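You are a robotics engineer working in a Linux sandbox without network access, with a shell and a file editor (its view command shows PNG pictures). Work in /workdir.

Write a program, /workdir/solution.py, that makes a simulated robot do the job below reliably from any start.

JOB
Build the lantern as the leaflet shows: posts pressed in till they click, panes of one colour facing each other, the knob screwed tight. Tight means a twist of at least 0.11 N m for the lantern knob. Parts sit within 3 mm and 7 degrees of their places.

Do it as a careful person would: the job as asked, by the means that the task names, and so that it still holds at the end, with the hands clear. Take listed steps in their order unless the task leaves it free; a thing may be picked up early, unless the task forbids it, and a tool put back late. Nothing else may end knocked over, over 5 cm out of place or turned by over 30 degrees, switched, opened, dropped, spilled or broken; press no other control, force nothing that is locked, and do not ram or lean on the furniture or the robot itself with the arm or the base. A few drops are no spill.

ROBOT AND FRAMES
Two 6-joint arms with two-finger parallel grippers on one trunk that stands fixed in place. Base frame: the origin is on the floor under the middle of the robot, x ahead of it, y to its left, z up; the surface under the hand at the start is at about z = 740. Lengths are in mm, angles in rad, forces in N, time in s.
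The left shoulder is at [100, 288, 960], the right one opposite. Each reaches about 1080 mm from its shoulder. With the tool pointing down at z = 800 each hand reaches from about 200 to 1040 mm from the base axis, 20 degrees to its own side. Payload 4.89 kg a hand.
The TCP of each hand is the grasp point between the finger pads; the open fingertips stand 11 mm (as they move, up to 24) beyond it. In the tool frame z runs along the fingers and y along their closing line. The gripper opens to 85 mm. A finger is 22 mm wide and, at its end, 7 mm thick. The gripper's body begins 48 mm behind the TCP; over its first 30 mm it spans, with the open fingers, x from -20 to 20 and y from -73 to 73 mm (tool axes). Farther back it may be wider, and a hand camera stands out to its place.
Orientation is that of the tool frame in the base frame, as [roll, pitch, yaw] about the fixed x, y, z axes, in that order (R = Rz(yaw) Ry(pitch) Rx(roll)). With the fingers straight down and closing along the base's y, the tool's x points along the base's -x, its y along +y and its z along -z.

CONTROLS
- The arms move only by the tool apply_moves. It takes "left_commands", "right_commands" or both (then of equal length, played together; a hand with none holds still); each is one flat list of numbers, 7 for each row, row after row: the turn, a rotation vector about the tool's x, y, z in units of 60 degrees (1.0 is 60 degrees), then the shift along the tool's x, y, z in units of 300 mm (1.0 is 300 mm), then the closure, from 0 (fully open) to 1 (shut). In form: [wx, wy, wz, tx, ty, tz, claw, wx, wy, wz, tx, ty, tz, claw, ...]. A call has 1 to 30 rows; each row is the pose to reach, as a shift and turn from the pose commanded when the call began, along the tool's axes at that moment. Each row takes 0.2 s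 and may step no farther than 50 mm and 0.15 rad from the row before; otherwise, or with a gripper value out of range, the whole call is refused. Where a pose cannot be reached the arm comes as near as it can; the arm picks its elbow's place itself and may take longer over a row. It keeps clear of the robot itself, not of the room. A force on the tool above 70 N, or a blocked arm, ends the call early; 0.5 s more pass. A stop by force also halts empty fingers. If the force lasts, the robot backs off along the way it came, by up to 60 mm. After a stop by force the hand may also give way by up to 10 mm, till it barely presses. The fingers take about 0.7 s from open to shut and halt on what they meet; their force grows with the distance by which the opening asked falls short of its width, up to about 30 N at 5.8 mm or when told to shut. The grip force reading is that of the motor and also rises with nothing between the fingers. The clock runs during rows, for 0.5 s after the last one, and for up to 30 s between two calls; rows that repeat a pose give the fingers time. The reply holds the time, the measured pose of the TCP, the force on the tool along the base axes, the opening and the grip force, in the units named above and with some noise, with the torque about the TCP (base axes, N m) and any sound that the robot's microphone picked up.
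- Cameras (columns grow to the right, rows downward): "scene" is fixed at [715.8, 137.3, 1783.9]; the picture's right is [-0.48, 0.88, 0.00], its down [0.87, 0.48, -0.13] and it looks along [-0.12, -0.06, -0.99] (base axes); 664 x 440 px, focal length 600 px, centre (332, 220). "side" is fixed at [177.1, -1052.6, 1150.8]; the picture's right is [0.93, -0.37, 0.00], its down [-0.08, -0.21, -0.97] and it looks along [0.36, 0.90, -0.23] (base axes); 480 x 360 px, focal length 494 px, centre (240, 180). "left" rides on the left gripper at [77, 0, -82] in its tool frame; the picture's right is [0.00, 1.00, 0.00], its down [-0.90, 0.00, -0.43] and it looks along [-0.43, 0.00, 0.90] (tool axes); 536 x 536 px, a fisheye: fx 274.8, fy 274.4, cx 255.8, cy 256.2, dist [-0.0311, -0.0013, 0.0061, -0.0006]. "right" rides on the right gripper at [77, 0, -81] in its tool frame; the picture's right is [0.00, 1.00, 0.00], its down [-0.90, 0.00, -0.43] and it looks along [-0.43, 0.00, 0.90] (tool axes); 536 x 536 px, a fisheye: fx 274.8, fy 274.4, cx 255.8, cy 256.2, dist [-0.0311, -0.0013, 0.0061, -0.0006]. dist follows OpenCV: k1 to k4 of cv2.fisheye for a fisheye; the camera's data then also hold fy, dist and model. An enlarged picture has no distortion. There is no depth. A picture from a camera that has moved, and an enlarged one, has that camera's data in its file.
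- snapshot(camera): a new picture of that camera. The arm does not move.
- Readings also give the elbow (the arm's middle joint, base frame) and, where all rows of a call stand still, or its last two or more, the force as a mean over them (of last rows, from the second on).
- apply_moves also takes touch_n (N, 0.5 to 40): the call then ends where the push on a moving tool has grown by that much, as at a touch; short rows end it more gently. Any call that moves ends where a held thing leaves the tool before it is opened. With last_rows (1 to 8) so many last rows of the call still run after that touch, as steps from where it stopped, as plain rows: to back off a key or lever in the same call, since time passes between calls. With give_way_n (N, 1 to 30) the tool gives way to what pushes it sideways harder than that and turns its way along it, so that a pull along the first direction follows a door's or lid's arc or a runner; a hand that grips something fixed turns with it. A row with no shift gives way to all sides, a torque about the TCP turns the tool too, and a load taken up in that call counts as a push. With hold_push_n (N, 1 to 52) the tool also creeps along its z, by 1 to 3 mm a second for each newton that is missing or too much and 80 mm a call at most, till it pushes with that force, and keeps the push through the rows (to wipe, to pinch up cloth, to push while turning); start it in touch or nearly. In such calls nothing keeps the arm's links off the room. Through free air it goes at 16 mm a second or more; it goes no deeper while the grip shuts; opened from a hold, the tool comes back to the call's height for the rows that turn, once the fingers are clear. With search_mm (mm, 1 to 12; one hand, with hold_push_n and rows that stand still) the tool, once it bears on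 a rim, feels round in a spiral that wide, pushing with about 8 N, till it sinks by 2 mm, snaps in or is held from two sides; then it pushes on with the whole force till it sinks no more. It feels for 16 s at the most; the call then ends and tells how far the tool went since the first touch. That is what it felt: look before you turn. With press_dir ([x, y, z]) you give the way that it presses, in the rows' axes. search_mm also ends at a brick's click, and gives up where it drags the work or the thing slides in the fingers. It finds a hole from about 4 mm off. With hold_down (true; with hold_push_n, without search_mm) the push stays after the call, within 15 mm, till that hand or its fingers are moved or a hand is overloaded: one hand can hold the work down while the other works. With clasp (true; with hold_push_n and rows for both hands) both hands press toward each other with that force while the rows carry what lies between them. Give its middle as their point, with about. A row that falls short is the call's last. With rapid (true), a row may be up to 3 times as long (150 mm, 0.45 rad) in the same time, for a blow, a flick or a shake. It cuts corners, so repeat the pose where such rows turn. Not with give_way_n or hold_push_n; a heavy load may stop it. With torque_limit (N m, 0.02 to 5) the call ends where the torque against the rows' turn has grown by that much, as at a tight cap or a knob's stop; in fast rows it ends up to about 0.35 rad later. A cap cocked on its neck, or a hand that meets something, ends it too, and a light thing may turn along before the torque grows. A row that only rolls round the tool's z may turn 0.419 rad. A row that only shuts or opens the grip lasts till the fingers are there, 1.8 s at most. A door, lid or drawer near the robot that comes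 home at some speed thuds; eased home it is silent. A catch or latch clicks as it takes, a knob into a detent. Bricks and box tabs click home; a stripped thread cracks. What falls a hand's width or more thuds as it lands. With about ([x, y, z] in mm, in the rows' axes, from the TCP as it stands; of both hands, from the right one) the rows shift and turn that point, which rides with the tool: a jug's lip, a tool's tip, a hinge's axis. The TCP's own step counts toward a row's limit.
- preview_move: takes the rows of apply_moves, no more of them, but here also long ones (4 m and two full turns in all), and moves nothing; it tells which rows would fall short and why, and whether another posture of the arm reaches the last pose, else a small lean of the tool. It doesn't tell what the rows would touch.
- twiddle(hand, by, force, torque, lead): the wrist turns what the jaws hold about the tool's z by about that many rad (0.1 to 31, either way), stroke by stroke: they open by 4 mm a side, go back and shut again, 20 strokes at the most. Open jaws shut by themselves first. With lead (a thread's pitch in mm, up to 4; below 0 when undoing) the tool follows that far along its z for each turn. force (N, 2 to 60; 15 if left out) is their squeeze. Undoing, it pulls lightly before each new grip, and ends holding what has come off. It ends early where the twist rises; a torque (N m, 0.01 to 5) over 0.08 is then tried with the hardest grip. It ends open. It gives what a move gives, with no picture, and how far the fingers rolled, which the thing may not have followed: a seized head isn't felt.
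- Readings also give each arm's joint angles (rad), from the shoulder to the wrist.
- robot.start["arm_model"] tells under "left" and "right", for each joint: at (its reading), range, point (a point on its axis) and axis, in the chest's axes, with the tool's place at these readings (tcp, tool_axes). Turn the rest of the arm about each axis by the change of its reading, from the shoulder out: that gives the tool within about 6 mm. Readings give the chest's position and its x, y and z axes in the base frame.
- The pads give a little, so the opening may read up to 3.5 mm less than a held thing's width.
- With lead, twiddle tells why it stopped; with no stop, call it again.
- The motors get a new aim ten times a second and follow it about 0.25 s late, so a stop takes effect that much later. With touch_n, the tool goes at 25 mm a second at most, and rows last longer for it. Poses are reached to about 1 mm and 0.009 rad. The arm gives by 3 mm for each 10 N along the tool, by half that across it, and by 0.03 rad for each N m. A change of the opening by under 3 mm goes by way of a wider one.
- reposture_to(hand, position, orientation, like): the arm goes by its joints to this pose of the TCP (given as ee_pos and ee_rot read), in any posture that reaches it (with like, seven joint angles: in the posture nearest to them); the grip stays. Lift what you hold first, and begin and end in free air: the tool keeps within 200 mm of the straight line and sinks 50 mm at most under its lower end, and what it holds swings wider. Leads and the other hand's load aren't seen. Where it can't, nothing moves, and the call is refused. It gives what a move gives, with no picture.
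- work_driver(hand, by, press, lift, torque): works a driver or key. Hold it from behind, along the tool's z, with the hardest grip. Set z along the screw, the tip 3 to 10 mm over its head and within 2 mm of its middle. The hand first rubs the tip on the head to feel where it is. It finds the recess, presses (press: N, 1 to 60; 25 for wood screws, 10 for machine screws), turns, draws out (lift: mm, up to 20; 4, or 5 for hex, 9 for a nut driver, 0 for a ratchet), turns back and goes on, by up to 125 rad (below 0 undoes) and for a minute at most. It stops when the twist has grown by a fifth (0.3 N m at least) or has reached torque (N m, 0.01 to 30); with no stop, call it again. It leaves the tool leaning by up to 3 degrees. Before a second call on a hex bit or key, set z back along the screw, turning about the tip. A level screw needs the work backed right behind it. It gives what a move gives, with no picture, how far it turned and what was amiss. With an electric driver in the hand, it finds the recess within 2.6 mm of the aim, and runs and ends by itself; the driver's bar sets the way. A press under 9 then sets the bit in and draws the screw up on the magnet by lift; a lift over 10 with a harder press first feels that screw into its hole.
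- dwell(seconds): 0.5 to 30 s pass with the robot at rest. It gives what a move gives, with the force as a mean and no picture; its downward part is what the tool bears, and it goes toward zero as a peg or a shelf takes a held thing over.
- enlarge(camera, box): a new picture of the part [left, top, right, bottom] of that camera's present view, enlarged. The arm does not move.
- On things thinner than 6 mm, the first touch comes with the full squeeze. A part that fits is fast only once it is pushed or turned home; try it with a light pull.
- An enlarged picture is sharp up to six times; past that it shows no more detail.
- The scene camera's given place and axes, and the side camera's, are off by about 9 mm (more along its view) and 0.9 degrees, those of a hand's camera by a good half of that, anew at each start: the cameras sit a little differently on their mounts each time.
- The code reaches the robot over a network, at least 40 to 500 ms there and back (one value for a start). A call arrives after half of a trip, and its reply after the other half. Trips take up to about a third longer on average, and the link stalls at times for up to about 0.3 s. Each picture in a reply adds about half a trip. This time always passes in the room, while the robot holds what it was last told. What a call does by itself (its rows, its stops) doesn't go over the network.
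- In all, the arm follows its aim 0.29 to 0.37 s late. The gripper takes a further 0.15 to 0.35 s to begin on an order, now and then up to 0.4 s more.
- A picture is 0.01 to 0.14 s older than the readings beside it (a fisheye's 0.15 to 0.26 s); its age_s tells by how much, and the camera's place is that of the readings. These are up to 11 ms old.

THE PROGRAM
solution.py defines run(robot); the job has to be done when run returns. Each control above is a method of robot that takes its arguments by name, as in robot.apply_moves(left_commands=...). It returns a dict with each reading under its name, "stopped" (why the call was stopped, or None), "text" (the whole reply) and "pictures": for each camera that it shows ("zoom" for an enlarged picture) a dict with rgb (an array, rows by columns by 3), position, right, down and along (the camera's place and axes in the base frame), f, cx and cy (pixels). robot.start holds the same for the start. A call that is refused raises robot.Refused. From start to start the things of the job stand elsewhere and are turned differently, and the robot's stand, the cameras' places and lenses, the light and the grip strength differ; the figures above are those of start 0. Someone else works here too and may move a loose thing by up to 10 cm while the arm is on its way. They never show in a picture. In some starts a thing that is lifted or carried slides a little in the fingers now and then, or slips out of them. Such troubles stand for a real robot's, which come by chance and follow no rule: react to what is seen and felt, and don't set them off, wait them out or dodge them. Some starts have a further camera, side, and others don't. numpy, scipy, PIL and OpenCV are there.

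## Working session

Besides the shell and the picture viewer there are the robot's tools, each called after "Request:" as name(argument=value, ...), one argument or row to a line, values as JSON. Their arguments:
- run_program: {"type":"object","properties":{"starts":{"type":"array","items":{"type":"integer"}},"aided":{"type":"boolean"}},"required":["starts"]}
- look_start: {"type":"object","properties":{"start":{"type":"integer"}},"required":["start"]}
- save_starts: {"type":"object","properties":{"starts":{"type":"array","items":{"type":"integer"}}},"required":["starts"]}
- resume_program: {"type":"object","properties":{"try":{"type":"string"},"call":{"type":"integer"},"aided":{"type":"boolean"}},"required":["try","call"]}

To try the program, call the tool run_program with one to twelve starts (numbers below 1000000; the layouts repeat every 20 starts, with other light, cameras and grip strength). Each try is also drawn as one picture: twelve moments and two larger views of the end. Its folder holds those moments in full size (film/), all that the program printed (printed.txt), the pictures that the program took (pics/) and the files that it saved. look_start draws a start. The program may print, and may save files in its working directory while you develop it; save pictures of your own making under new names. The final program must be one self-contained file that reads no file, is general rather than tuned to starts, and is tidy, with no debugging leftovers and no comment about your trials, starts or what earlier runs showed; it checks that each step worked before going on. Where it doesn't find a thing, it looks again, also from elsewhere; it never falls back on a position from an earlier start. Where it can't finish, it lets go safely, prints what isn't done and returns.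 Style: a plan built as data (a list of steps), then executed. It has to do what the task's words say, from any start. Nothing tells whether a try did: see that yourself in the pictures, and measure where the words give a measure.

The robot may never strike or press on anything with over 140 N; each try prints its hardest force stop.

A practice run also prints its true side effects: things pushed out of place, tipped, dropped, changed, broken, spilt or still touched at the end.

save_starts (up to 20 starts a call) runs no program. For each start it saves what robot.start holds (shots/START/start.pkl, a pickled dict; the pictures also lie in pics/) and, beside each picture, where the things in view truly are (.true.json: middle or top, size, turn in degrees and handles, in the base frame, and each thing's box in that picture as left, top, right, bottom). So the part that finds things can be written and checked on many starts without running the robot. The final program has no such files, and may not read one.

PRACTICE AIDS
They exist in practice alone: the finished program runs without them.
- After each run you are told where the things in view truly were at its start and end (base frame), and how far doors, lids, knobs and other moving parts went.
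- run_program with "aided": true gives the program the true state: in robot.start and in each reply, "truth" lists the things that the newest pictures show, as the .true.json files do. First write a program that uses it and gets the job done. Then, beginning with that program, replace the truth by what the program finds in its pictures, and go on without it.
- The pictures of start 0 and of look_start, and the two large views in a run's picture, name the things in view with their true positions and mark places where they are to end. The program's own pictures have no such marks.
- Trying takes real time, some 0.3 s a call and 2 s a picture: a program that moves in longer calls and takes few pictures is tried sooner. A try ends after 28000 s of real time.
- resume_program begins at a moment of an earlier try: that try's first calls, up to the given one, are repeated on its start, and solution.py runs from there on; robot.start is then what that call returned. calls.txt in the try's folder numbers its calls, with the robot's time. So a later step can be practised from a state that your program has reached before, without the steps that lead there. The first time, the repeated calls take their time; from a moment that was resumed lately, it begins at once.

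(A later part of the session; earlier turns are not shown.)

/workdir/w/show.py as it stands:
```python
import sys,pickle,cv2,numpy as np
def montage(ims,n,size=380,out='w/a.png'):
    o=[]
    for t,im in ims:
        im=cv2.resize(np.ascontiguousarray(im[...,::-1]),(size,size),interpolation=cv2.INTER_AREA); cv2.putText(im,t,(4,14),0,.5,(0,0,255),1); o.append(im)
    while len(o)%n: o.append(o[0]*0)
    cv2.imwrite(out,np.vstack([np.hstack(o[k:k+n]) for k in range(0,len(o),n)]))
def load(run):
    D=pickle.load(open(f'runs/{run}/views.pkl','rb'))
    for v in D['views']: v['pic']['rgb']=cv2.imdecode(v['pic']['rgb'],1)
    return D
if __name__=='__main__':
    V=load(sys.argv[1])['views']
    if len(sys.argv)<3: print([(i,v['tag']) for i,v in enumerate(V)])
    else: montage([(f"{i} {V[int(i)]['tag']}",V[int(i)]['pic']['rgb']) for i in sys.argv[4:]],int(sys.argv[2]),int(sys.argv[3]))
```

Request:
run_program(
  starts=[108,109,110,111,112,113,114,115,116,117,118,119],
)

```text
start 108: the program ran to its end; ended at 779 s after 354 calls; force stops 0; side effects: none; picture: runs/035_start108/film.png
truly, at the start (base frame, mm): lantern base middle [633.0, 23.0, 755.0], turned 103.0 degrees; candle dish middle [590.0, -157.0, 748.0], turned 99.0 degrees; beeswax candle middle [767.0, 122.0, 769.0], turned 135.0 degrees; orange pane middle [527.0, 274.0, 794.0], turned -85.0 degrees; orange pane middle [619.0, 282.0, 794.0], turned -85.0 degrees; green pane middle [573.0, 278.0, 794.0], turned -85.0 degrees; green pane middle [665.0, 286.0, 794.0], turned -85.0 degrees; lantern frame middle [730.0, -187.0, 746.0], turned 147.0 degrees; lantern hood middle [487.0, -43.0, 769.0], turned -12.0 degrees; lantern post middle [556.0, 175.0, 806.0], turned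 -99.0 degrees; lantern post middle [601.0, 168.0, 806.0], turned -99.0 degrees; lantern post middle [647.0, 161.0, 806.0], turned -99.0 degrees; lantern post middle [692.0, 154.0, 806.0], turned -99.0 degrees; lantern knob middle [467.0, -247.0, 754.0], turned 10.0 degrees; pane holder middle [596.0, 280.0, 752.0], turned 5.0 degrees; post holder middle [624.0, 165.0, 748.0], turned -9.0 degrees
truly, at the end (base frame, mm): lantern base middle [633.0, 24.0, 755.0], turned 102.0 degrees; candle dish middle [632.0, 24.0, 774.0], turned 92.0 degrees; beeswax candle middle [632.0, 25.0, 799.0], turned 127.0 degrees; orange pane middle [586.0, 15.0, 815.0], turned -77.0 degrees; orange pane middle [679.0, 35.0, 815.0], turned -78.0 degrees; green pane middle [643.0, -22.0, 815.0], turned 12.0 degrees; green pane middle [622.0, 71.0, 815.0], turned 12.0 degrees; lantern frame middle [633.0, 24.0, 873.0], turned -168.0 degrees; lantern hood middle [633.0, 24.0, 900.0], turned 11.0 degrees; lantern post middle [690.0, -12.0, 816.0], turned -78.0 degrees; lantern post middle [669.0, 82.0, 816.0], turned -168.0 degrees; lantern post middle [596.0, -33.0, 816.0], turned -78.0 degrees; lantern post middle [576.0, 61.0, 816.0], turned 12.0 degrees; lantern knob middle [633.0, 24.0, 933.0], turned 21.0 degrees; carousel vane middle [538.0, -373.0, 763.0], turned 90.0 degrees; carousel vane middle [586.0, -373.0, 763.0], turned 90.0 degrees
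The knob is tight at 0.18 N m.
The lantern is built.

start 109: the program ran to its end; ended at 799 s after 338 calls; force stops 0; side effects: none; picture: runs/035_start109/film.png
truly, at the start (base frame, mm): lantern base middle [511.0, 41.0, 755.0], turned -81.0 degrees; candle dish middle [693.0, 220.0, 748.0], turned 28.0 degrees; beeswax candle middle [454.0, -193.0, 769.0], turned 118.0 degrees; orange pane middle [421.0, 316.0, 794.0], turned -86.0 degrees; orange pane middle [513.0, 322.0, 794.0], turned -86.0 degrees; green pane middle [467.0, 319.0, 794.0], turned -86.0 degrees; green pane middle [559.0, 325.0, 794.0], turned -86.0 degrees; lantern frame middle [603.0, -191.0, 746.0], turned 119.0 degrees; lantern hood middle [665.0, 109.0, 769.0], turned -75.0 degrees; lantern post middle [373.0, 157.0, 806.0], turned -88.0 degrees; lantern post middle [419.0, 158.0, 806.0], turned -88.0 degrees; lantern post middle [465.0, 159.0, 806.0], turned -88.0 degrees; lantern post middle [511.0, 161.0, 806.0], turned -88.0 degrees; lantern knob middle [682.0, 13.0, 754.0], turned -74.0 degrees; pane holder middle [490.0, 321.0, 752.0], turned 4.0 degrees; post holder middle [442.0, 159.0, 748.0], turned 2.0 degrees
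truly, at the end (base frame, mm): lantern base middle [511.0, 40.0, 755.0], turned -81.0 degrees; candle dish middle [511.0, 40.0, 774.0], turned -3.0 degrees; beeswax candle middle [511.0, 41.0, 799.0], turned 131.0 degrees; orange pane middle [464.0, 33.0, 815.0], turned -81.0 degrees; orange pane middle [559.0, 47.0, 815.0], turned -81.0 degrees; green pane middle [518.0, -7.0, 815.0], turned 9.0 degrees; green pane middle [504.0, 88.0, 815.0], turned 9.0 degrees; lantern frame middle [512.0, 40.0, 873.0], turned 98.0 degrees; lantern hood middle [512.0, 40.0, 900.0], turned 7.0 degrees; lantern post middle [566.0, 0.0, 816.0], turned -81.0 degrees; lantern post middle [551.0, 95.0, 816.0], turned -171.0 degrees; lantern post middle [471.0, -14.0, 816.0], turned -82.0 degrees; lantern post middle [457.0, 80.0, 816.0], turned 9.0 degrees; lantern knob middle [512.0, 40.0, 933.0], turned -27.0 degrees; carousel vane middle [486.0, -373.0, 763.0], turned 90.0 degrees; carousel vane middle [438.0, -373.0, 763.0], turned 90.0 degrees
stand the candle in the dish: the candle is not between the fingers
The knob is tight at 0.28 N m.
The lantern is built.

start 110: the program ran to its end; ended at 806 s after 331 calls; force stops 0; side effects: none; picture: runs/035_start110/film.png
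truly, at the start (base frame, mm): lantern base middle [571.0, -90.0, 755.0], turned -83.0 degrees; candle dish middle [407.0, -37.0, 748.0], turned 64.0 degrees; beeswax candle middle [418.0, -141.0, 769.0], turned -94.0 degrees; orange pane middle [537.0, 231.0, 794.0], turned -102.0 degrees; orange pane middle [627.0, 212.0, 794.0], turned -102.0 degrees; green pane middle [582.0, 222.0, 794.0], turned -102.0 degrees; green pane middle [672.0, 203.0, 794.0], turned -102.0 degrees; lantern frame middle [692.0, -301.0, 746.0], turned 88.0 degrees; lantern hood middle [525.0, -295.0, 769.0], turned -97.0 degrees; lantern post middle [543.0, 97.0, 806.0], turned -90.0 degrees; lantern post middle [589.0, 96.0, 806.0], turned -90.0 degrees; lantern post middle [635.0, 96.0, 806.0], turned -90.0 degrees; lantern post middle [681.0, 96.0, 806.0], turned -90.0 degrees; lantern knob middle [766.0, -11.0, 754.0], turned -146.0 degrees; pane holder middle [605.0, 217.0, 752.0], turned -12.0 degrees; carousel vane middle [584.0, -473.0, 763.0], turned 90.0 degrees
truly, at the end (base frame, mm): lantern base middle [571.0, -90.0, 755.0], turned -83.0 degrees; candle dish middle [570.0, -91.0, 774.0], turned 51.0 degrees; beeswax candle middle [570.0, -90.0, 799.0], turned -107.0 degrees; orange pane middle [523.0, -95.0, 815.0], turned 97.0 degrees; orange pane middle [618.0, -83.0, 815.0], turned 97.0 degrees; green pane middle [576.0, -137.0, 815.0], turned -173.0 degrees; green pane middle [564.0, -42.0, 815.0], turned -173.0 degrees; lantern frame middle [571.0, -90.0, 873.0], turned 96.0 degrees; lantern hood middle [571.0, -90.0, 900.0], turned -85.0 degrees; lantern post middle [624.0, -131.0, 816.0], turned -83.0 degrees; lantern post middle [612.0, -36.0, 816.0],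 turned -83.0 degrees; lantern post middle [529.0, -143.0, 816.0], turned -83.0 degrees; lantern post middle [517.0, -48.0, 816.0], turned -83.0 degrees; lantern knob middle [571.0, -90.0, 933.0], turned -158.0 degrees; carousel vane middle [488.0, -473.0, 763.0], turned 90.0 degrees; carousel vane middle [536.0, -473.0, 763.0], turned 90.0 degrees
The knob is tight at 0.17 N m.
The lantern is built.

start 111: the program ran to its end; ended at 819 s after 353 calls; force stops 0; side effects: none; picture: runs/035_start111/film.png
truly, at the start (base frame, mm): lantern base middle [653.0, 43.0, 755.0], turned 1.0 degrees; candle dish middle [534.0, -1.0, 748.0], turned -27.0 degrees; beeswax candle middle [411.0, -257.0, 769.0], turned 57.0 degrees; orange pane middle [606.0, 281.0, 794.0], turned -67.0 degrees; orange pane middle [690.0, 318.0, 794.0], turned -67.0 degrees; green pane middle [648.0, 300.0, 794.0], turned -67.0 degrees; green pane middle [733.0, 336.0, 794.0], turned -67.0 degrees; lantern frame middle [695.0, -189.0, 746.0], turned -175.0 degrees; lantern hood middle [457.0, 138.0, 769.0], turned -36.0 degrees; lantern post middle [563.0, 176.0, 806.0], turned -90.0 degrees; lantern post middle [609.0, 175.0, 806.0], turned -90.0 degrees; lantern post middle [655.0, 175.0, 806.0], turned -90.0 degrees; lantern post middle [701.0, 175.0, 806.0], turned -90.0 degrees; lantern knob middle [397.0, -82.0, 754.0], turned 140.0 degrees; carousel vane middle [536.0, -373.0, 763.0], turned 90.0 degrees; carousel vane middle [584.0, -373.0, 763.0], turned 90.0 degrees
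truly, at the end (base frame, mm): lantern base middle [651.0, 43.0, 755.0], turned 1.0 degrees; candle dish middle [651.0, 43.0, 774.0], turned -6.0 degrees; beeswax candle middle [651.0, 43.0, 799.0], turned 63.0 degrees; orange pane middle [699.0, 45.0, 815.0], turned -89.0 degrees; orange pane middle [604.0, 42.0, 815.0], turned -89.0 degrees; green pane middle [652.0, -4.0, 815.0], turned 1.0 degrees; green pane middle [650.0, 92.0, 815.0], turned 1.0 degrees; lantern frame middle [651.0, 43.0, 873.0], turned -179.0 degrees; lantern hood middle [651.0, 43.0, 900.0], turned 0.0 degrees; lantern post middle [700.0, -4.0, 816.0], turned -89.0 degrees; lantern post middle [698.0, 92.0, 816.0], turned -89.0 degrees; lantern post middle [604.0, -6.0, 816.0], turned -89.0 degrees; lantern post middle [602.0, 90.0, 816.0], turned -89.0 degrees; lantern knob middle [651.0, 43.0, 933.0], turned 160.0 degrees; carousel vane middle [488.0, -373.0, 763.0], turned 90.0 degrees; carousel vane middle [536.0, -373.0, 763.0], turned 90.0 degrees
stand the candle in the dish: the candle is not between the fingers
The knob is tight at 0.24 N m.
The lantern is built.

start 112: the program ran to its end; ended at 1186 s after 647 calls; force stops 2, the hardest at 70 N; side effects: none; picture: runs/035_start112/film.png
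truly, at the start (base frame, mm): lantern base middle [478.0, -74.0, 755.0], turned 80.0 degrees; candle dish middle [316.0, 42.0, 748.0], turned 24.0 degrees; beeswax candle middle [597.0, -116.0, 769.0], turned 81.0 degrees; orange pane middle [468.0, 238.0, 794.0], turned -109.0 degrees; orange pane middle [555.0, 208.0, 794.0], turned -109.0 degrees; green pane middle [511.0, 223.0, 794.0], turned -109.0 degrees; green pane middle [598.0, 194.0, 794.0], turned -109.0 degrees; lantern frame middle [526.0, -272.0, 746.0], turned 36.0 degrees; lantern hood middle [358.0, -353.0, 769.0], turned 168.0 degrees; lantern post middle [518.0, 59.0, 806.0], turned -94.0 degrees; lantern post middle [564.0, 55.0, 806.0], turned -94.0 degrees; lantern post middle [610.0, 52.0, 806.0], turned -94.0 degrees; lantern post middle [656.0, 48.0, 806.0], turned -94.0 degrees; lantern knob middle [340.0, -58.0, 754.0], turned -156.0 degrees; lantern leaflet middle [800.0, -128.0, 873.0], turned -88.0 degrees; pane holder middle [533.0, 216.0, 752.0], turned -19.0 degrees
truly, at the end (base frame, mm): lantern base middle [481.0, -73.0, 755.0], turned 78.0 degrees; candle dish middle [480.0, -74.0, 774.0], turned -8.0 degrees; beeswax candle middle [481.0, -73.0, 799.0], turned 49.0 degrees; orange pane middle [528.0, -83.0, 815.0], turned 78.0 degrees; orange pane middle [434.0, -63.0, 815.0], turned 78.0 degrees; green pane middle [470.0, -120.0, 815.0], turned 168.0 degrees; green pane middle [491.0, -26.0, 815.0], turned 168.0 degrees; lantern frame middle [481.0, -74.0, 873.0], turned -12.0 degrees; lantern hood middle [482.0, -74.0, 900.0], turned 168.0 degrees; lantern post middle [518.0, -130.0, 816.0], turned -102.0 degrees; lantern post middle [537.0, -36.0, 816.0], turned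 -103.0 degrees; lantern post middle [424.0, -110.0, 816.0], turned -102.0 degrees; lantern post middle [444.0, -16.0, 816.0], turned -102.0 degrees; lantern knob middle [317.0, -196.0, 754.0], turned 2.0 degrees; carousel vane middle [484.0, -473.0, 763.0], turned 90.0 degrees; carousel vane middle [436.0, -473.0, 763.0], turned 90.0 degrees
set the hood into the frame: the hood slipped out of the fingers
set the hood into the frame: the hood slipped out of the fingers
screw the knob tight: the knob slipped out of the fingers
standing up the knob: the right hand cannot reach [ 345. -140.  796.]
standing up the knob: the right hand cannot reach [ 321. -201.  820.]
standing up the knob: the right hand cannot reach [ 319. -208.  816.]
standing up the knob: the right hand cannot reach [ 321. -212.  816.]
standing up the knob: the right hand cannot reach [ 346. -143.  796.]
standing up the knob: the right hand cannot reach [ 319. -238.  797.]
standing up the knob: the fingers met something on the way to it
screw the knob tight: the right hand cannot reach [866. -47. 883.]
screw the knob tight: the right hand was stopped on its way
screw the knob tight: the right hand was stopped on its way
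Not done: screw the knob tight

start 113: the program ran to its end; ended at 816 s after 357 calls; force stops 0; side effects: none; picture: runs/035_start113/film.png
truly, at the start (base frame, mm): lantern base middle [732.0, -1.0, 755.0], turned -162.0 degrees; candle dish middle [504.0, -141.0, 748.0], turned 0.0 degrees; beeswax candle middle [737.0, -332.0, 769.0], turned 91.0 degrees; orange pane middle [562.0, 231.0, 794.0], turned -64.0 degrees; orange pane middle [645.0, 270.0, 794.0], turned -64.0 degrees; green pane middle [603.0, 251.0, 794.0], turned -64.0 degrees; green pane middle [686.0, 290.0, 794.0], turned -64.0 degrees; lantern frame middle [660.0, -222.0, 746.0], turned -97.0 degrees; lantern hood middle [555.0, 0.0, 769.0], turned -76.0 degrees; lantern post middle [590.0, 130.0, 806.0], turned -91.0 degrees; lantern post middle [636.0, 129.0, 806.0], turned -91.0 degrees; lantern post middle [682.0, 128.0, 806.0], turned -91.0 degrees; lantern post middle [728.0, 127.0, 806.0], turned -91.0 degrees; lantern knob middle [539.0, -214.0, 754.0], turned -119.0 degrees; pane holder middle [624.0, 261.0, 752.0], turned 26.0 degrees; post holder middle [659.0, 129.0, 748.0], turned -1.0 degrees
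truly, at the end (base frame, mm): lantern base middle [730.0, 0.0, 755.0], turned -163.0 degrees; candle dish middle [730.0, 0.0, 774.0], turned -3.0 degrees; beeswax candle middle [729.0, 0.0, 799.0], turned 128.0 degrees; orange pane middle [776.0, 14.0, 815.0], turned -73.0 degrees; orange pane middle [684.0, -13.0, 815.0], turned -73.0 degrees; green pane middle [744.0, -46.0, 815.0], turned 17.0 degrees; green pane middle [717.0, 46.0, 815.0], turned 17.0 degrees; lantern frame middle [730.0, 0.0, 873.0], turned -164.0 degrees; lantern hood middle [730.0, 0.0, 900.0], turned -75.0 degrees; lantern post middle [790.0, -32.0, 816.0], turned -73.0 degrees; lantern post middle [762.0, 60.0, 816.0], turned -73.0 degrees; lantern post middle [698.0, -59.0, 816.0], turned -74.0 degrees; lantern post middle [671.0, 33.0, 816.0], turned -163.0 degrees; lantern knob middle [730.0, 0.0, 933.0], turned -103.0 degrees; carousel vane middle [538.0, -423.0, 763.0], turned 90.0 degrees; carousel vane middle [586.0, -423.0, 763.0], turned 90.0 degrees
lay the frame on the posts: the fingers met something on the way to the frame
The knob is tight at 0.17 N m.
The lantern is built.

start 114: the program ran to its end; ended at 744 s after 352 calls; force stops 0; side effects: none; picture: runs/035_start114/film.png
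truly, at the start (base frame, mm): lantern base middle [612.0, -79.0, 755.0], turned -8.0 degrees; candle dish middle [392.0, -69.0, 748.0], turned -39.0 degrees; beeswax candle middle [370.0, -202.0, 769.0], turned -125.0 degrees; orange pane middle [340.0, 186.0, 794.0], turned -78.0 degrees; orange pane middle [430.0, 205.0, 794.0], turned -78.0 degrees; green pane middle [385.0, 196.0, 794.0], turned -78.0 degrees; green pane middle [475.0, 215.0, 794.0], turned -78.0 degrees; lantern frame middle [608.0, -304.0, 746.0], turned 12.0 degrees; lantern hood middle [413.0, -366.0, 769.0], turned 97.0 degrees; lantern post middle [517.0, 43.0, 806.0], turned -84.0 degrees; lantern post middle [563.0, 48.0, 806.0], turned -84.0 degrees; lantern post middle [608.0, 53.0, 806.0], turned -84.0 degrees; lantern post middle [654.0, 58.0, 806.0], turned -84.0 degrees; lantern knob middle [453.0, -182.0, 754.0], turned -120.0 degrees; lantern leaflet middle [823.0, -61.0, 873.0], turned -89.0 degrees; pane holder middle [407.0, 201.0, 752.0], turned 12.0 degrees
truly, at the end (base frame, mm): lantern base middle [612.0, -79.0, 755.0], turned -7.0 degrees; candle dish middle [612.0, -78.0, 774.0], turned -66.0 degrees; beeswax candle middle [612.0, -78.0, 799.0], turned -152.0 degrees; orange pane middle [565.0, -72.0, 815.0], turned -97.0 degrees; orange pane middle [660.0, -85.0, 815.0], turned -98.0 degrees; green pane middle [618.0, -30.0, 815.0], turned 173.0 degrees; green pane middle [606.0, -126.0, 815.0], turned -7.0 degrees; lantern frame middle [613.0, -78.0, 873.0], turned -8.0 degrees; lantern hood middle [613.0, -78.0, 900.0], turned 81.0 degrees; lantern post middle [654.0, -132.0, 816.0], turned -97.0 degrees; lantern post middle [666.0, -37.0, 816.0], turned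 -98.0 degrees; lantern post middle [559.0, -120.0, 816.0], turned -98.0 degrees; lantern post middle [571.0, -25.0, 816.0], turned -97.0 degrees; lantern knob middle [613.0, -78.0, 933.0], turned -149.0 degrees; carousel vane middle [484.0, -473.0, 763.0], turned 90.0 degrees; carousel vane middle [436.0, -473.0, 763.0], turned 90.0 degrees
The knob is tight at 0.23 N m.
The lantern is built.

start 115: the program ran to its end; ended at 839 s after 335 calls; force stops 0; side effects: none; picture: runs/035_start115/film.png
truly, at the start (base frame, mm): lantern base middle [709.0, 23.0, 755.0], turned -91.0 degrees; candle dish middle [521.0, 77.0, 748.0], turned -17.0 degrees; beeswax candle middle [469.0, -58.0, 769.0], turned 63.0 degrees; orange pane middle [507.0, 313.0, 794.0], turned -83.0 degrees; orange pane middle [599.0, 324.0, 794.0], turned -83.0 degrees; green pane middle [553.0, 318.0, 794.0], turned -83.0 degrees; green pane middle [645.0, 329.0, 794.0], turned -83.0 degrees; lantern frame middle [764.0, -204.0, 746.0], turned -83.0 degrees; lantern hood middle [555.0, -20.0, 769.0], turned 179.0 degrees; lantern post middle [589.0, 162.0, 806.0], turned -73.0 degrees; lantern post middle [633.0, 175.0, 806.0], turned -73.0 degrees; lantern post middle [677.0, 189.0, 806.0], turned -73.0 degrees; lantern post middle [721.0, 203.0, 806.0], turned -73.0 degrees; lantern knob middle [595.0, -284.0, 754.0], turned 167.0 degrees; pane holder middle [576.0, 321.0, 752.0], turned 7.0 degrees; post holder middle [655.0, 182.0, 748.0], turned 17.0 degrees
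truly, at the end (base frame, mm): lantern base middle [708.0, 23.0, 755.0], turned -91.0 degrees; candle dish middle [708.0, 23.0, 774.0], turned -100.0 degrees; beeswax candle middle [707.0, 23.0, 799.0], turned 41.0 degrees; orange pane middle [660.0, 24.0, 815.0], turned -91.0 degrees; orange pane middle [756.0, 22.0, 815.0], turned -91.0 degrees; green pane middle [706.0, -24.0, 815.0], turned -1.0 degrees; green pane middle [709.0, 71.0, 815.0], turned -2.0 degrees; lantern frame middle [708.0, 24.0, 873.0], turned -92.0 degrees; lantern hood middle [708.0, 24.0, 900.0], turned 177.0 degrees; lantern post middle [755.0, -26.0, 816.0], turned -91.0 degrees; lantern post middle [757.0, 70.0, 816.0], turned -91.0 degrees; lantern post middle [659.0, -24.0, 816.0], turned -92.0 degrees; lantern post middle [661.0, 72.0, 816.0], turned -91.0 degrees; lantern knob middle [708.0, 24.0, 933.0], turned 124.0 degrees; carousel vane middle [538.0, -373.0, 763.0], turned 90.0 degrees; carousel vane middle [586.0, -373.0, 763.0], turned 90.0 degrees
The knob is tight at 0.16 N m.
The lantern is built.

start 116: the program ran to its end; ended at 741 s after 351 calls; force stops 0; side effects: none; picture: runs/035_start116/film.png
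truly, at the start (base frame, mm): lantern base middle [736.0, -7.0, 755.0], turned -41.0 degrees; candle dish middle [467.0, 25.0, 748.0], turned -38.0 degrees; beeswax candle middle [560.0, -81.0, 769.0], turned 147.0 degrees; orange pane middle [549.0, 220.0, 794.0], turned -79.0 degrees; orange pane middle [640.0, 238.0, 794.0], turned -79.0 degrees; green pane middle [595.0, 229.0, 794.0], turned -79.0 degrees; green pane middle [685.0, 247.0, 794.0], turned -79.0 degrees; lantern frame middle [758.0, -244.0, 746.0], turned -110.0 degrees; lantern hood middle [573.0, -183.0, 769.0], turned 122.0 degrees; lantern post middle [599.0, 125.0, 806.0], turned -90.0 degrees; lantern post middle [645.0, 125.0, 806.0], turned -90.0 degrees; lantern post middle [691.0, 125.0, 806.0], turned -90.0 degrees; lantern post middle [737.0, 125.0, 806.0], turned -90.0 degrees; lantern knob middle [453.0, -170.0, 754.0], turned -85.0 degrees; pane holder middle [617.0, 234.0, 752.0], turned 11.0 degrees; post holder middle [668.0, 125.0, 748.0], turned 0.0 degrees
truly, at the end (base frame, mm): lantern base middle [737.0, -5.0, 755.0], turned -41.0 degrees; candle dish middle [736.0, -4.0, 774.0], turned -9.0 degrees; beeswax candle middle [736.0, -4.0, 799.0], turned 115.0 degrees; orange pane middle [772.0, -37.0, 815.0], turned 49.0 degrees; orange pane middle [700.0, 27.0, 815.0], turned 49.0 degrees; green pane middle [704.0, -41.0, 815.0], turned -41.0 degrees; green pane middle [768.0, 31.0, 815.0], turned -41.0 degrees; lantern frame middle [737.0, -5.0, 873.0], turned -42.0 degrees; lantern hood middle [737.0, -5.0, 900.0], turned 137.0 degrees; lantern post middle [741.0, -73.0, 816.0], turned -41.0 degrees; lantern post middle [804.0, 0.0, 816.0], turned -41.0 degrees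; lantern post middle [669.0, -10.0, 816.0], turned -41.0 degrees; lantern post middle [732.0, 63.0, 816.0], turned -41.0 degrees; lantern knob middle [737.0, -5.0, 933.0], turned -56.0 degrees; carousel vane middle [538.0, -423.0, 763.0], turned 90.0 degrees; carousel vane middle [586.0, -423.0, 763.0], turned 90.0 degrees
The knob is tight at 0.17 N m.
The lantern is built.

start 117: the program ran to its end; ended at 744 s after 375 calls; force stops 0; side effects: none; picture: runs/035_start117/film.png
truly, at the start (base frame, mm): lantern base middle [628.0, -55.0, 755.0], turned -92.0 degrees; candle dish middle [814.0, -93.0, 748.0], turned -125.0 degrees; beeswax candle middle [518.0, 102.0, 769.0], turned -99.0 degrees; orange pane middle [635.0, 207.0, 794.0], turned -72.0 degrees; orange pane middle [722.0, 235.0, 794.0], turned -72.0 degrees; green pane middle [678.0, 221.0, 794.0], turned -72.0 degrees; green pane middle [766.0, 249.0, 794.0], turned -72.0 degrees; lantern frame middle [744.0, -280.0, 746.0], turned 65.0 degrees; lantern hood middle [473.0, -71.0, 769.0], turned -7.0 degrees; lantern post middle [630.0, 79.0, 806.0], turned -98.0 degrees; lantern post middle [676.0, 72.0, 806.0], turned -98.0 degrees; lantern post middle [721.0, 66.0, 806.0], turned -98.0 degrees; lantern post middle [767.0, 59.0, 806.0], turned -98.0 degrees; lantern knob middle [465.0, -351.0, 754.0], turned 66.0 degrees; post holder middle [699.0, 69.0, 748.0], turned -8.0 degrees; pane holder middle [700.0, 228.0, 752.0], turned 18.0 degrees
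truly, at the end (base frame, mm): lantern base middle [627.0, -55.0, 755.0], turned -92.0 degrees; candle dish middle [627.0, -55.0, 774.0], turned -126.0 degrees; beeswax candle middle [626.0, -55.0, 799.0], turned -152.0 degrees; orange pane middle [675.0, -56.0, 815.0], turned -91.0 degrees; orange pane middle [579.0, -55.0, 815.0], turned -91.0 degrees; green pane middle [626.0, -104.0, 815.0], turned -1.0 degrees; green pane middle [629.0, -7.0, 815.0], turned -2.0 degrees; lantern frame middle [627.0, -55.0, 873.0], turned 88.0 degrees; lantern hood middle [627.0, -55.0, 900.0], turned -3.0 degrees; lantern post middle [674.0, -105.0, 816.0], turned -92.0 degrees; lantern post middle [677.0, -9.0, 816.0], turned -91.0 degrees; lantern post middle [578.0, -102.0, 816.0], turned -92.0 degrees; lantern post middle [581.0, -6.0, 816.0], turned -92.0 degrees; lantern knob middle [627.0, -55.0, 933.0], turned 66.0 degrees; carousel vane middle [538.0, -473.0, 763.0], turned 90.0 degrees; carousel vane middle [586.0, -473.0, 763.0], turned 90.0 degrees
stand the candle in the dish: the candle is not between the fingers
The knob is tight at 0.16 N m.
The lantern is built.

start 118: the program ran to its end; ended at 1283 s after 665 calls; force stops 0; side effects: none; picture: runs/035_start118/film.png
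truly, at the start (base frame, mm): lantern base middle [343.0, -87.0, 755.0], turned -4.0 degrees; candle dish middle [402.0, 145.0, 748.0], turned -47.0 degrees; beeswax candle middle [305.0, -213.0, 769.0], turned 133.0 degrees; orange pane middle [501.0, 182.0, 794.0], turned -68.0 degrees; orange pane middle [586.0, 217.0, 794.0], turned -68.0 degrees; green pane middle [544.0, 199.0, 794.0], turned -68.0 degrees; green pane middle [629.0, 234.0, 794.0], turned -68.0 degrees; lantern frame middle [681.0, -306.0, 746.0], turned -167.0 degrees; lantern hood middle [371.0, -338.0, 769.0], turned 33.0 degrees; lantern post middle [471.0, -7.0, 806.0], turned -114.0 degrees; lantern post middle [513.0, -26.0, 806.0], turned -114.0 degrees; lantern post middle [555.0, -45.0, 806.0], turned -114.0 degrees; lantern post middle [597.0, -64.0, 806.0], turned -114.0 degrees; lantern knob middle [486.0, -139.0, 754.0], turned -112.0 degrees; post holder middle [534.0, -36.0, 748.0], turned -24.0 degrees; pane holder middle [565.0, 208.0, 752.0], turned 22.0 degrees
truly, at the end (base frame, mm): lantern base middle [339.0, -81.0, 755.0], turned -8.0 degrees; candle dish middle [338.0, -82.0, 774.0], turned -76.0 degrees; beeswax candle middle [339.0, -81.0, 799.0], turned 104.0 degrees; orange pane middle [386.0, -88.0, 815.0], turned -99.0 degrees; orange pane middle [291.0, -74.0, 815.0], turned -98.0 degrees; green pane middle [332.0, -128.0, 815.0], turned -8.0 degrees; green pane middle [345.0, -33.0, 815.0], turned -8.0 degrees; lantern frame middle [338.0, -81.0, 873.0], turned 171.0 degrees; lantern hood middle [338.0, -81.0, 900.0], turned -10.0 degrees; lantern post middle [380.0, -135.0, 816.0], turned -98.0 degrees; lantern post middle [393.0, -40.0, 816.0],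 turned -99.0 degrees; lantern post middle [285.0, -122.0, 816.0], turned -98.0 degrees; lantern post middle [298.0, -27.0, 816.0], turned -98.0 degrees; lantern knob middle [338.0, -81.0, 933.0], turned -162.0 degrees; carousel vane middle [484.0, -473.0, 763.0], turned 90.0 degrees; carousel vane middle [436.0, -473.0, 763.0], turned 90.0 degrees
slide in the second orange pane, facing it: the orange pane does not go into its place
slide in the second orange pane, facing it: the orange pane is not in sight
lay the frame on the posts: the frame slipped out of the fingers
The knob is tight at 0.18 N m.
The lantern is built.

start 119: the program ran to its end; ended at 939 s after 463 calls; force stops 0; side effects: none; picture: runs/035_start119/film.png
truly, at the start (base frame, mm): lantern base middle [481.0, 7.0, 755.0], turned -85.0 degrees; candle dish middle [647.0, 22.0, 748.0], turned 136.0 degrees; beeswax candle middle [343.0, 112.0, 769.0], turned -14.0 degrees; orange pane middle [448.0, 286.0, 794.0], turned -98.0 degrees; orange pane middle [539.0, 273.0, 794.0], turned -98.0 degrees; green pane middle [493.0, 280.0, 794.0], turned -98.0 degrees; green pane middle [584.0, 267.0, 794.0], turned -98.0 degrees; lantern frame middle [551.0, -286.0, 746.0], turned 171.0 degrees; lantern hood middle [342.0, -301.0, 769.0], turned 12.0 degrees; lantern post middle [443.0, 122.0, 806.0], turned -80.0 degrees; lantern post middle [489.0, 129.0, 806.0], turned -80.0 degrees; lantern post middle [534.0, 137.0, 806.0], turned -80.0 degrees; lantern post middle [579.0, 145.0, 806.0], turned -80.0 degrees; lantern knob middle [499.0, -133.0, 754.0], turned -120.0 degrees; pane holder middle [516.0, 276.0, 752.0], turned -8.0 degrees; lantern leaflet middle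 [806.0, -25.0, 873.0], turned -90.0 degrees
truly, at the end (base frame, mm): lantern base middle [481.0, 14.0, 755.0], turned -87.0 degrees; candle dish middle [481.0, 14.0, 774.0], turned 120.0 degrees; beeswax candle middle [481.0, 14.0, 799.0], turned -31.0 degrees; orange pane middle [530.0, 16.0, 815.0], turned 93.0 degrees; orange pane middle [434.0, 11.0, 815.0], turned 94.0 degrees; green pane middle [484.0, -34.0, 815.0], turned -176.0 degrees; green pane middle [479.0, 62.0, 815.0], turned -177.0 degrees; lantern frame middle [482.0, 13.0, 873.0], turned -177.0 degrees; lantern hood middle [482.0, 13.0, 900.0], turned 2.0 degrees; lantern post middle [532.0, -31.0, 816.0], turned -86.0 degrees; lantern post middle [526.0, 65.0, 816.0], turned -86.0 degrees; lantern post middle [436.0, -37.0, 816.0], turned -87.0 degrees; lantern post middle [430.0, 59.0, 816.0], turned -86.0 degrees; lantern knob middle [482.0, 13.0, 933.0], turned -139.0 degrees; carousel vane middle [484.0, -423.0, 763.0], turned 90.0 degrees; carousel vane middle [436.0, -423.0, 763.0], turned 90.0 degrees
The knob is tight at 0.21 N m.
The lantern is built.
```

```bash
cd /workdir && ls runs/035_start112 | head; cat runs/035_start112/printed.txt; wc -l runs/035_start112/calls.txt; head -5 runs/035_start112/calls.txt | cut -c1-300; cat w/pics.py; ls runs/035_start112/pics | tail -5; diff <(cat src/[a-g]_*.py) solution.py && echo same
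```

```text
calls.txt
film
film.png
pics
printed.txt
solution.py
set the hood into the frame: the hood slipped out of the fingers
set the hood into the frame: the hood slipped out of the fingers
screw the knob tight: the knob slipped out of the fingers
standing up the knob: the right hand cannot reach [ 345. -140.  796.]
standing up the knob: the right hand cannot reach [ 321. -201.  820.]
standing up the knob: the right hand cannot reach [ 319. -208.  816.]
standing up the knob: the right hand cannot reach [ 321. -212.  816.]
standing up the knob: the right hand cannot reach [ 346. -143.  796.]
standing up the knob: the right hand cannot reach [ 319. -238.  797.]
standing up the knob: the fingers met something on the way to it
screw the knob tight: the right hand cannot reach [866. -47. 883.]
screw the knob tight: the right hand was stopped on its way
screw the knob tight: the right hand was stopped on its way
Not done: screw the knob tight
647 runs/035_start112/calls.txt
1 2.0 s apply_moves
2 5.1 s apply_moves
3 5.2 s snapshot
4 8.0 s apply_moves
5 8.1 s enlarge
import sys,glob,cv2
sys.path.insert(0,'w')
from show import montage
run=sys.argv[1]
montage([(i,cv2.imread(glob.glob(f'runs/{run}/pics/{int(i):03d}_*.png')[0])[...,::-1]) for i in sys.argv[4:]],int(sys.argv[2]),int(sys.argv[3]))
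687_right.png
689_right.json
689_right.png
690_right.json
690_right.png
same
```

View /workdir/runs/035_start112/film.png

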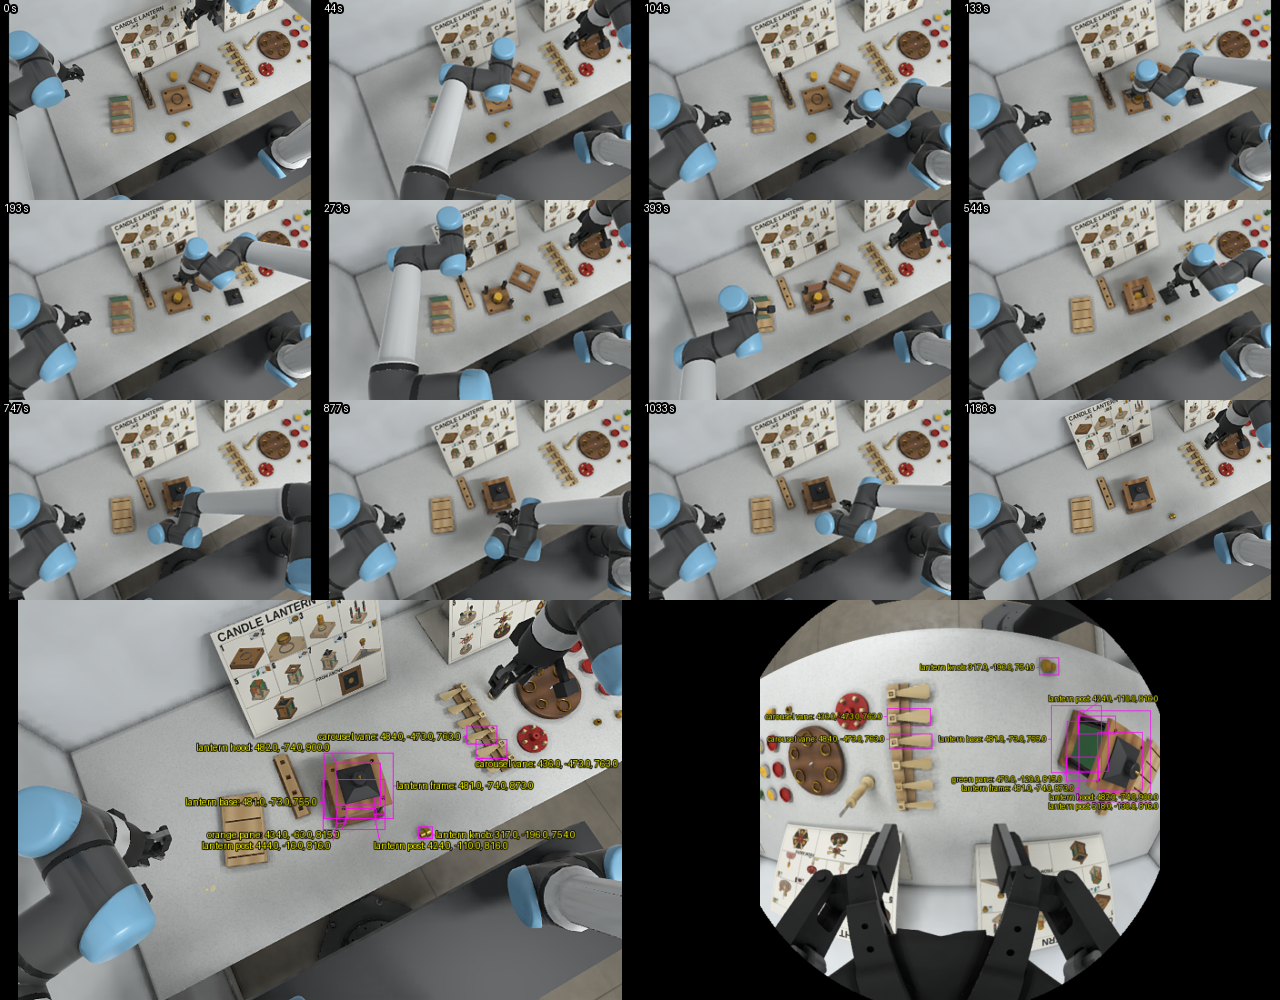

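```bash
cd /workdir && ls runs/035_start112/pics | grep png | tail -130 | tr '\n' ' '; echo; tail -60 runs/035_start112/calls.txt | tr '\n' ';'; ls runs/035_start112/film; ls w/ ; cat w/devtail.py
```

```text
359_zoom.png 365_zoom.png 366_zoom.png 367_zoom.png 370_zoom.png 372_zoom.png 373_zoom.png 377_zoom.png 383_zoom.png 384_right.png 386_zoom.png 387_zoom.png 390_zoom.png 391_zoom.png 393_zoom.png 398_zoom.png 399_zoom.png 401_zoom.png 402_zoom.png 405_zoom.png 406_zoom.png 413_zoom.png 414_zoom.png 417_zoom.png 418_zoom.png 424_zoom.png 425_zoom.png 428_zoom.png 429_zoom.png 434_zoom.png 435_zoom.png 440_zoom.png 441_zoom.png 445_zoom.png 446_zoom.png 449_zoom.png 450_zoom.png 455_zoom.png 456_zoom.png 459_zoom.png 460_zoom.png 464_zoom.png 465_zoom.png 468_zoom.png 469_zoom.png 473_zoom.png 474_zoom.png 477_zoom.png 478_zoom.png 483_zoom.png 484_zoom.png 490_zoom.png 492_zoom.png 494_zoom.png 501_zoom.png 502_zoom.png 507_zoom.png 508_zoom.png 515_zoom.png 516_zoom.png 519_zoom.png 521_zoom.png 522_zoom.png 529_zoom.png 530_zoom.png 536_zoom.png 537_zoom.png 542_zoom.png 543_zoom.png 546_zoom.png 547_zoom.png 551_zoom.png 552_zoom.png 555_zoom.png 556_zoom.png 560_zoom.png 561_zoom.png 564_zoom.png 565_zoom.png 569_zoom.png 570_zoom.png 574_zoom.png 575_zoom.png 579_zoom.png 580_zoom.png 586_zoom.png 588_zoom.png 590_zoom.png 591_zoom.png 599_zoom.png 600_zoom.png 602_zoom.png 604_zoom.png 610_zoom.png 611_zoom.png 614_zoom.png 615_zoom.png 624_zoom.png 626_zoom.png 628_zoom.png 633_zoom.png 634_zoom.png 636_zoom.png 637_zoom.png 639_zoom.png 640_zoom.png 648_zoom.png 649_right.png 651_zoom.png 652_zoom.png 653_right.png 655_right.png 656_right.png 658_right.png 661_left.png 663_left.png 666_zoom.png 667_zoom.png 668_right.png 670_right.png 672_right.png 675_left.png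 678_left.png 680_left.png 682_left.png 683_left.png 686_right.png 687_right.png 689_right.png 690_right.png 
588 1079.8 s enlarge;589 1091.3 s apply_moves;590 1092.6 s apply_moves;591 1094.5 s apply_moves;592 1095.9 s apply_moves;593 1099.4 s apply_moves;594 1105.7 s apply_moves;595 1105.8 s enlarge;596 1106.0 s snapshot;597 1110.5 s apply_moves;598 1110.6 s enlarge;599 1110.7 s enlarge;600 1111.0 s snapshot;601 1115.7 s apply_moves;602 1115.8 s snapshot;603 1115.9 s snapshot;604 1119.1 s apply_moves;605 1119.2 s snapshot;606 1121.4 s apply_moves;607 1124.7 s apply_moves;608 1124.8 s snapshot;609 1128.0 s apply_moves;610 1128.1 s snapshot;611 1130.8 s apply_moves;612 1134.5 s apply_moves;613 1134.6 s enlarge;614 1134.7 s enlarge;615 1134.9 s snapshot;616 1139.3 s apply_moves;617 1139.4 s snapshot;618 1142.8 s apply_moves;619 1142.9 s snapshot;620 1145.7 s apply_moves;621 1148.2 s apply_moves;622 1148.3 s snapshot;623 1151.7 s apply_moves;624 1151.8 s snapshot;625 1155.5 s apply_moves;626 1155.6 s snapshot;627 1158.6 s apply_moves;628 1158.7 s snapshot;629 1158.9 s snapshot;630 1161.1 s apply_moves;631 1164.2 s apply_moves;632 1164.3 s snapshot;633 1164.4 s snapshot;634 1167.4 s apply_moves;635 1167.5 s snapshot;636 1167.7 s snapshot;637 1170.3 s apply_moves;638 1172.0 s apply_moves;639 1173.0 s apply_moves;640 1174.0 s apply_moves;641 1175.4 s apply_moves;642 1176.5 s apply_moves;643 1177.9 s apply_moves;644 1179.2 s apply_moves;645 1181.7 s apply_moves;646 1182.8 s apply_moves;647 1186.3 s apply_moves;00_0s.png
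01_44s.png
02_104s.png
03_133s.png
04_193s.png
05_273s.png
06_393s.png
07_544s.png
08_747s.png
09_877s.png
10_1033s.png
11_1186s.png
a.png
b.png
bench.py
cal0.pkl
cat.py
confirms.pkl
core.py
devtail.py
drops.py
e1.py
e10.py
e2.py
e3.py
e4.py
e5.py
e6.py
e7.py
e8.py
e9.py
ed.py
errs.py
exp_servo.py
explib.py
explib2.py
final.py
gather.py
geo.py
hood.pkl
knob.pkl
lg.sh
m_drop.py
m_drop2.py
m_off.py
m_pane.py
m_post.py
m_scene0.png
m_scene1.png
m_scene2.png
m_scene3.png
m_short.py
m_survey.py
meas.py
mk.sh
mont.py
old031.py
pics.py
play.py
rs.sh
show.py
slides.py
solution_drop_build.py
t1.py
t10.py
t11.py
t12.py
t13.py
t14.py
t15.py
t16.py
t16_0.pkl
t16_1.pkl
t17.py
t18.py
t2.py
t3.py
t4.py
t40.py
t41.py
t42.pkl
t42.py
t43.py
t44.pkl
t44.py
t45.py
t46.py
t47.py
t48.py
t49.pkl
t49.py
t5.py
t50.py
t51.py
t6.py
t7.py
t8.py
t9.py
vt.py


# ==== development tail
import pickle, time, traceback, sys
_run=run
def run(robot):
    LOG=open('log.txt','w'); OUT=[]; S={'T':robot.start.get('truth') or [],'t':0,'n':0,'B':None}
    np.set_printoptions(precision=2,suppress=True,linewidth=200)
    def log(*a): print(*a,file=LOG,flush=True)
    G=Builder.__init__.__globals__
    def P(p): return f"[{p.p[0]:.1f} {p.p[1]:.1f} {p.p[2]:.1f} y{np.degrees(p.yaw):.1f}]"
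    def rel(h): return f"[{h.p[0]:.2f} {h.p[1]:.2f} {h.p[2]:.1f} r{np.degrees(turn_of(h.R@pointing_down(0))).round(1)}]"
    def tr(name,p):
        c=[t for t in S['T'] if t['name'].endswith(name) or name in t['name'] and name=='post holder']
        if not c: return ''
        t=min(c,key=lambda t:apart(t['centre'],p.p))
        return f"true({t['centre'][0]-p.p[0]:+.1f} {t['centre'][1]-p.p[1]:+.1f} {t['foot_top_z'][0]-p.p[2]:+.1f} y{np.degrees(nearest(np.radians(t['yaw'])-p.yaw,QUARTER)):+.1f} t{t['tilt']})"
    class Proxy:
        start=robot.start; Refused=robot.Refused
        def __getattr__(s,k):
            def f(**a):
                r=getattr(robot,k)(**a); S['n']+=1; S['t']=r.get('t',S['t'])
                T=r.get('truth')
                if T: S['T']=T+[u for u in S['T'] if u['name'] not in {t['name'] for t in T}]
                x=[l[:130] for l in r.get('text','').split('\n') if l and not l.startswith(('left_','right_','chest','t:','left j','right j','stops so far'))]
                x=[l[:100] for l in x]; x=[('touch' if 'as much as was asked' in l else l) for l in x]
                if x and k not in('enlarge','snapshot'):
                    h=S['B'].hand; log(f'      #{S["n"]} {S["t"]} {k}',r.get(h.side+'_ee_pos'),'F',r.get(h.side+'_wrist_force'),'w',r.get(h.side+'_gripper_width'),x)
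                return r
            return f
    def wrap(cls,name,after):
        old=getattr(cls,name)
        def new(self,*a,**k):
            r=old(self,*a,**k); after(self,r,*a); return r
        setattr(cls,name,new)
    oi=Builder.__init__
    def init(self,r): S['B']=self; oi(self,r)
    Builder.__init__=init
    def onlook(h,view,*a):
        pic=dict(view.lens); pic['rgb']=cv2.imencode('.png',pic['rgb'],[cv2.IMWRITE_PNG_COMPRESSION,1])[1]; B=S['B']
        t=lambda p:None if p is None else (p.p.copy(),p.R.copy())
        OUT.append(dict(side=h.side,tag=sys._getframe(2).f_code.co_name,pic=pic,camera=t(view.camera),tool=t(h.tool),width=h.width,white=h.white,truth=S['T'],
            base=t(B.base),built=[(p.name,t(q)) for p,q in B.built],load=h.load and h.load.name,hold=t(h.hold),call=S['n'],fits=[]))
    wrap(Hand,'look',onlook)
    of=G['fit']
    def fit2(sights,guess,*a,**k):
        p,q=of(sights,guess,*a,**k); S['q']=q; S['fit']=p
        if OUT: OUT[-1]['fits'].append(((guess.p,guess.R),(p.p,p.R),q))
        return p,q
    G['fit']=fit2
    oa=G['adjust']
    def adj2(*a):
        x,q=oa(*a); S['aq']=q; return x,q
    G['adjust']=adj2
    def bestq(): return max([f[2] for f in OUT[-1]['fits']] or [0])
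    V=lambda: f'v{len(OUT)-1} q{bestq():.2f}'
    wrap(Builder,'find_base',lambda B,r:log('  base',V(),P(B.base),tr('base',B.base)))
    wrap(Builder,'calibrate',lambda B,r,h:log('  calib',h.side,h.correction.p,np.degrees(turn_of(h.correction.R)),'q%.2f'%S['aq'],P(B.base),tr('base',B.base)))
    wrap(Builder,'survey',lambda B,r,*a:log('  survey',f'v{len(OUT)-1}',*[f'\n     {p.name} {P(v[0])} {tr(p.name,v[0])}' if v else f'\n     {p.name} NONE' for p,v in B.sightings.items()]))
    wrap(Builder,'hover_over',lambda B,r,p,g:log('  look',B.hand.side,V(),*((P(r[0]),tr(p.name,r[0])) if r else ('MISS',P(g)))))
    wrap(Builder,'take',lambda B,r,p:log('  took',V(),P(B.hand.source),'w',B.hand.width,'hold',rel(B.hand.hold)))
    wrap(Builder,'measure_hold',lambda B,r:B.hand.load.seen_edge_on or log('  hold',V(),rel(B.hand.hold),tr(B.hand.load.name,B.hand.tool*B.hand.hold)))
    wrap(Builder,'measure_lantern',lambda B,r:log('  lantern',V(),P(B.base),'moved %.1f'%r,tr('base',B.base),'' if not(B.hand.load and B.hand.load.seen_edge_on) else '\n  hold '+V()+' '+rel(B.hand.hold)+' '+tr(B.hand.load.name,B.hand.tool*B.hand.hold)))
    wrap(Builder,'work_in',lambda B,r,pl,*a:log('  lowered',r,((B.hand.tool*B.hand.hold).p-pl.p).round(1),tr(B.hand.load.name,pl)))
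    wrap(Builder,'confirm',lambda B,r,p,pl:log('  confirm',V(),(S['fit'].p-(B.base*pl).p)[:2].round(1),tr(p.name,B.base*pl)))
    def fall(part,p):
        c=[t for t in S['T'] if t['name'].endswith(part.name)]; m=p(part.middle)
        t=min(c,key=lambda t:np.linalg.norm(t['centre']-m)) if c else None
        return f"{m.round()} t{np.degrees(p.tilt):.0f}"+(f" true({(t['centre']-m).round()} t{t['tilt']})" if t else '')
    osf=G['search_fallen']
    def sf(views,part,centre,radius,known):
        F=osf(views,part,centre,radius,known); K=[]; OUT[-1]["fallen"]=(part.name,centre,radius,known)
        for p,q in F:
            if q>.15 and all(apart(p(part.middle),o(part.middle))>28 for o,_ in K): K.append((p,q))
        log(f'    search r{radius} v{len(OUT)-1}',*[f'| q{q:.2f} {fall(part,p)}' for p,q in K if p.tilt>.09 or not part.rack or part is not POST][:3]); return F
    G['search_fallen']=sf
    ocarry=Rescue.carry
    def carry(R,pick,target):
        log(f'    carry #{S["n"]} cost {pick.cost:.1f} open {pick.opening} tip {pick.tip:.2f} at {pick.hold.inverse()([0,0,PAD]).round()} tool {P(pick.entering)} lean {np.pi-pick.entering.tilt:.2f} -> {P(target)} tilt {target.tilt:.2f} tool {P(target*pick.hold.inverse())}')
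        ocarry(R,pick,target)
    Rescue.carry=carry
    wrap(Rescue,"drag",lambda R,r,by:log("    dragged",by.round()))
    wrap(Rescue,"measure_rack",lambda R,r:log("    rack q%.2f"%S["q"],P(R.builder.racks[R.part.rack]),tr(R.part.rack.name,R.builder.racks[R.part.rack])))
    wrap(Rescue,'run',lambda R,r:log('    rescue over #',S['n']))
    def ontwist(h,r):
        x=robot.dwell(seconds=0.5); S['n']+=1
        log('      twist %.3f'%r,'wrist %.2f'%h.wrist,h.tool.p,'F',x[h.side+'_wrist_force'],'w',h.width,h.sounds)
    wrap(Hand,'twist',ontwist)
    op=Hand.play
    def play(h,poses,**o):
        op(h,poses,**o)
        if 'hold_push_n' in o: log('      wiggled to',h.tool.p)
    Hand.play=play
    ot=robot.twiddle
    def tw(s,**a):
        r=ot(**a); S['n']+=1; h=S['B'].hand
        log(f'      #{S["n"]} twiddle',r.get(h.side+'_ee_pos'),r.get(h.side+'_ee_rot'),'T',r.get(h.side+'_ft_torque'),'w',r.get(h.side+'_gripper_width'),r.get('fingers rolled'),[l for l in r['text'].split('\n') if l and not l.startswith(('left_','right_','chest','t:','left j','right j','stops so far'))])
        return r
    Proxy.twiddle=tw
    oc=G['carry_out']
    def co(B,title,*a):
        log(f'{title} (#{S["n"]} t={S["t"]})'); return oc(B,title,*a)
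    G['carry_out']=co
    G['print']=lambda *a,**k:(log('!!',*a),sys.stdout.write(' '.join(map(str,a))+'\n')) if not k else __builtins__['print'](*a,**k) if isinstance(__builtins__,dict) else __builtins__.print(*a,**k)
    try: _run(Proxy())
    finally: pickle.dump(dict(views=OUT),open('views.pkl','wb'))
```

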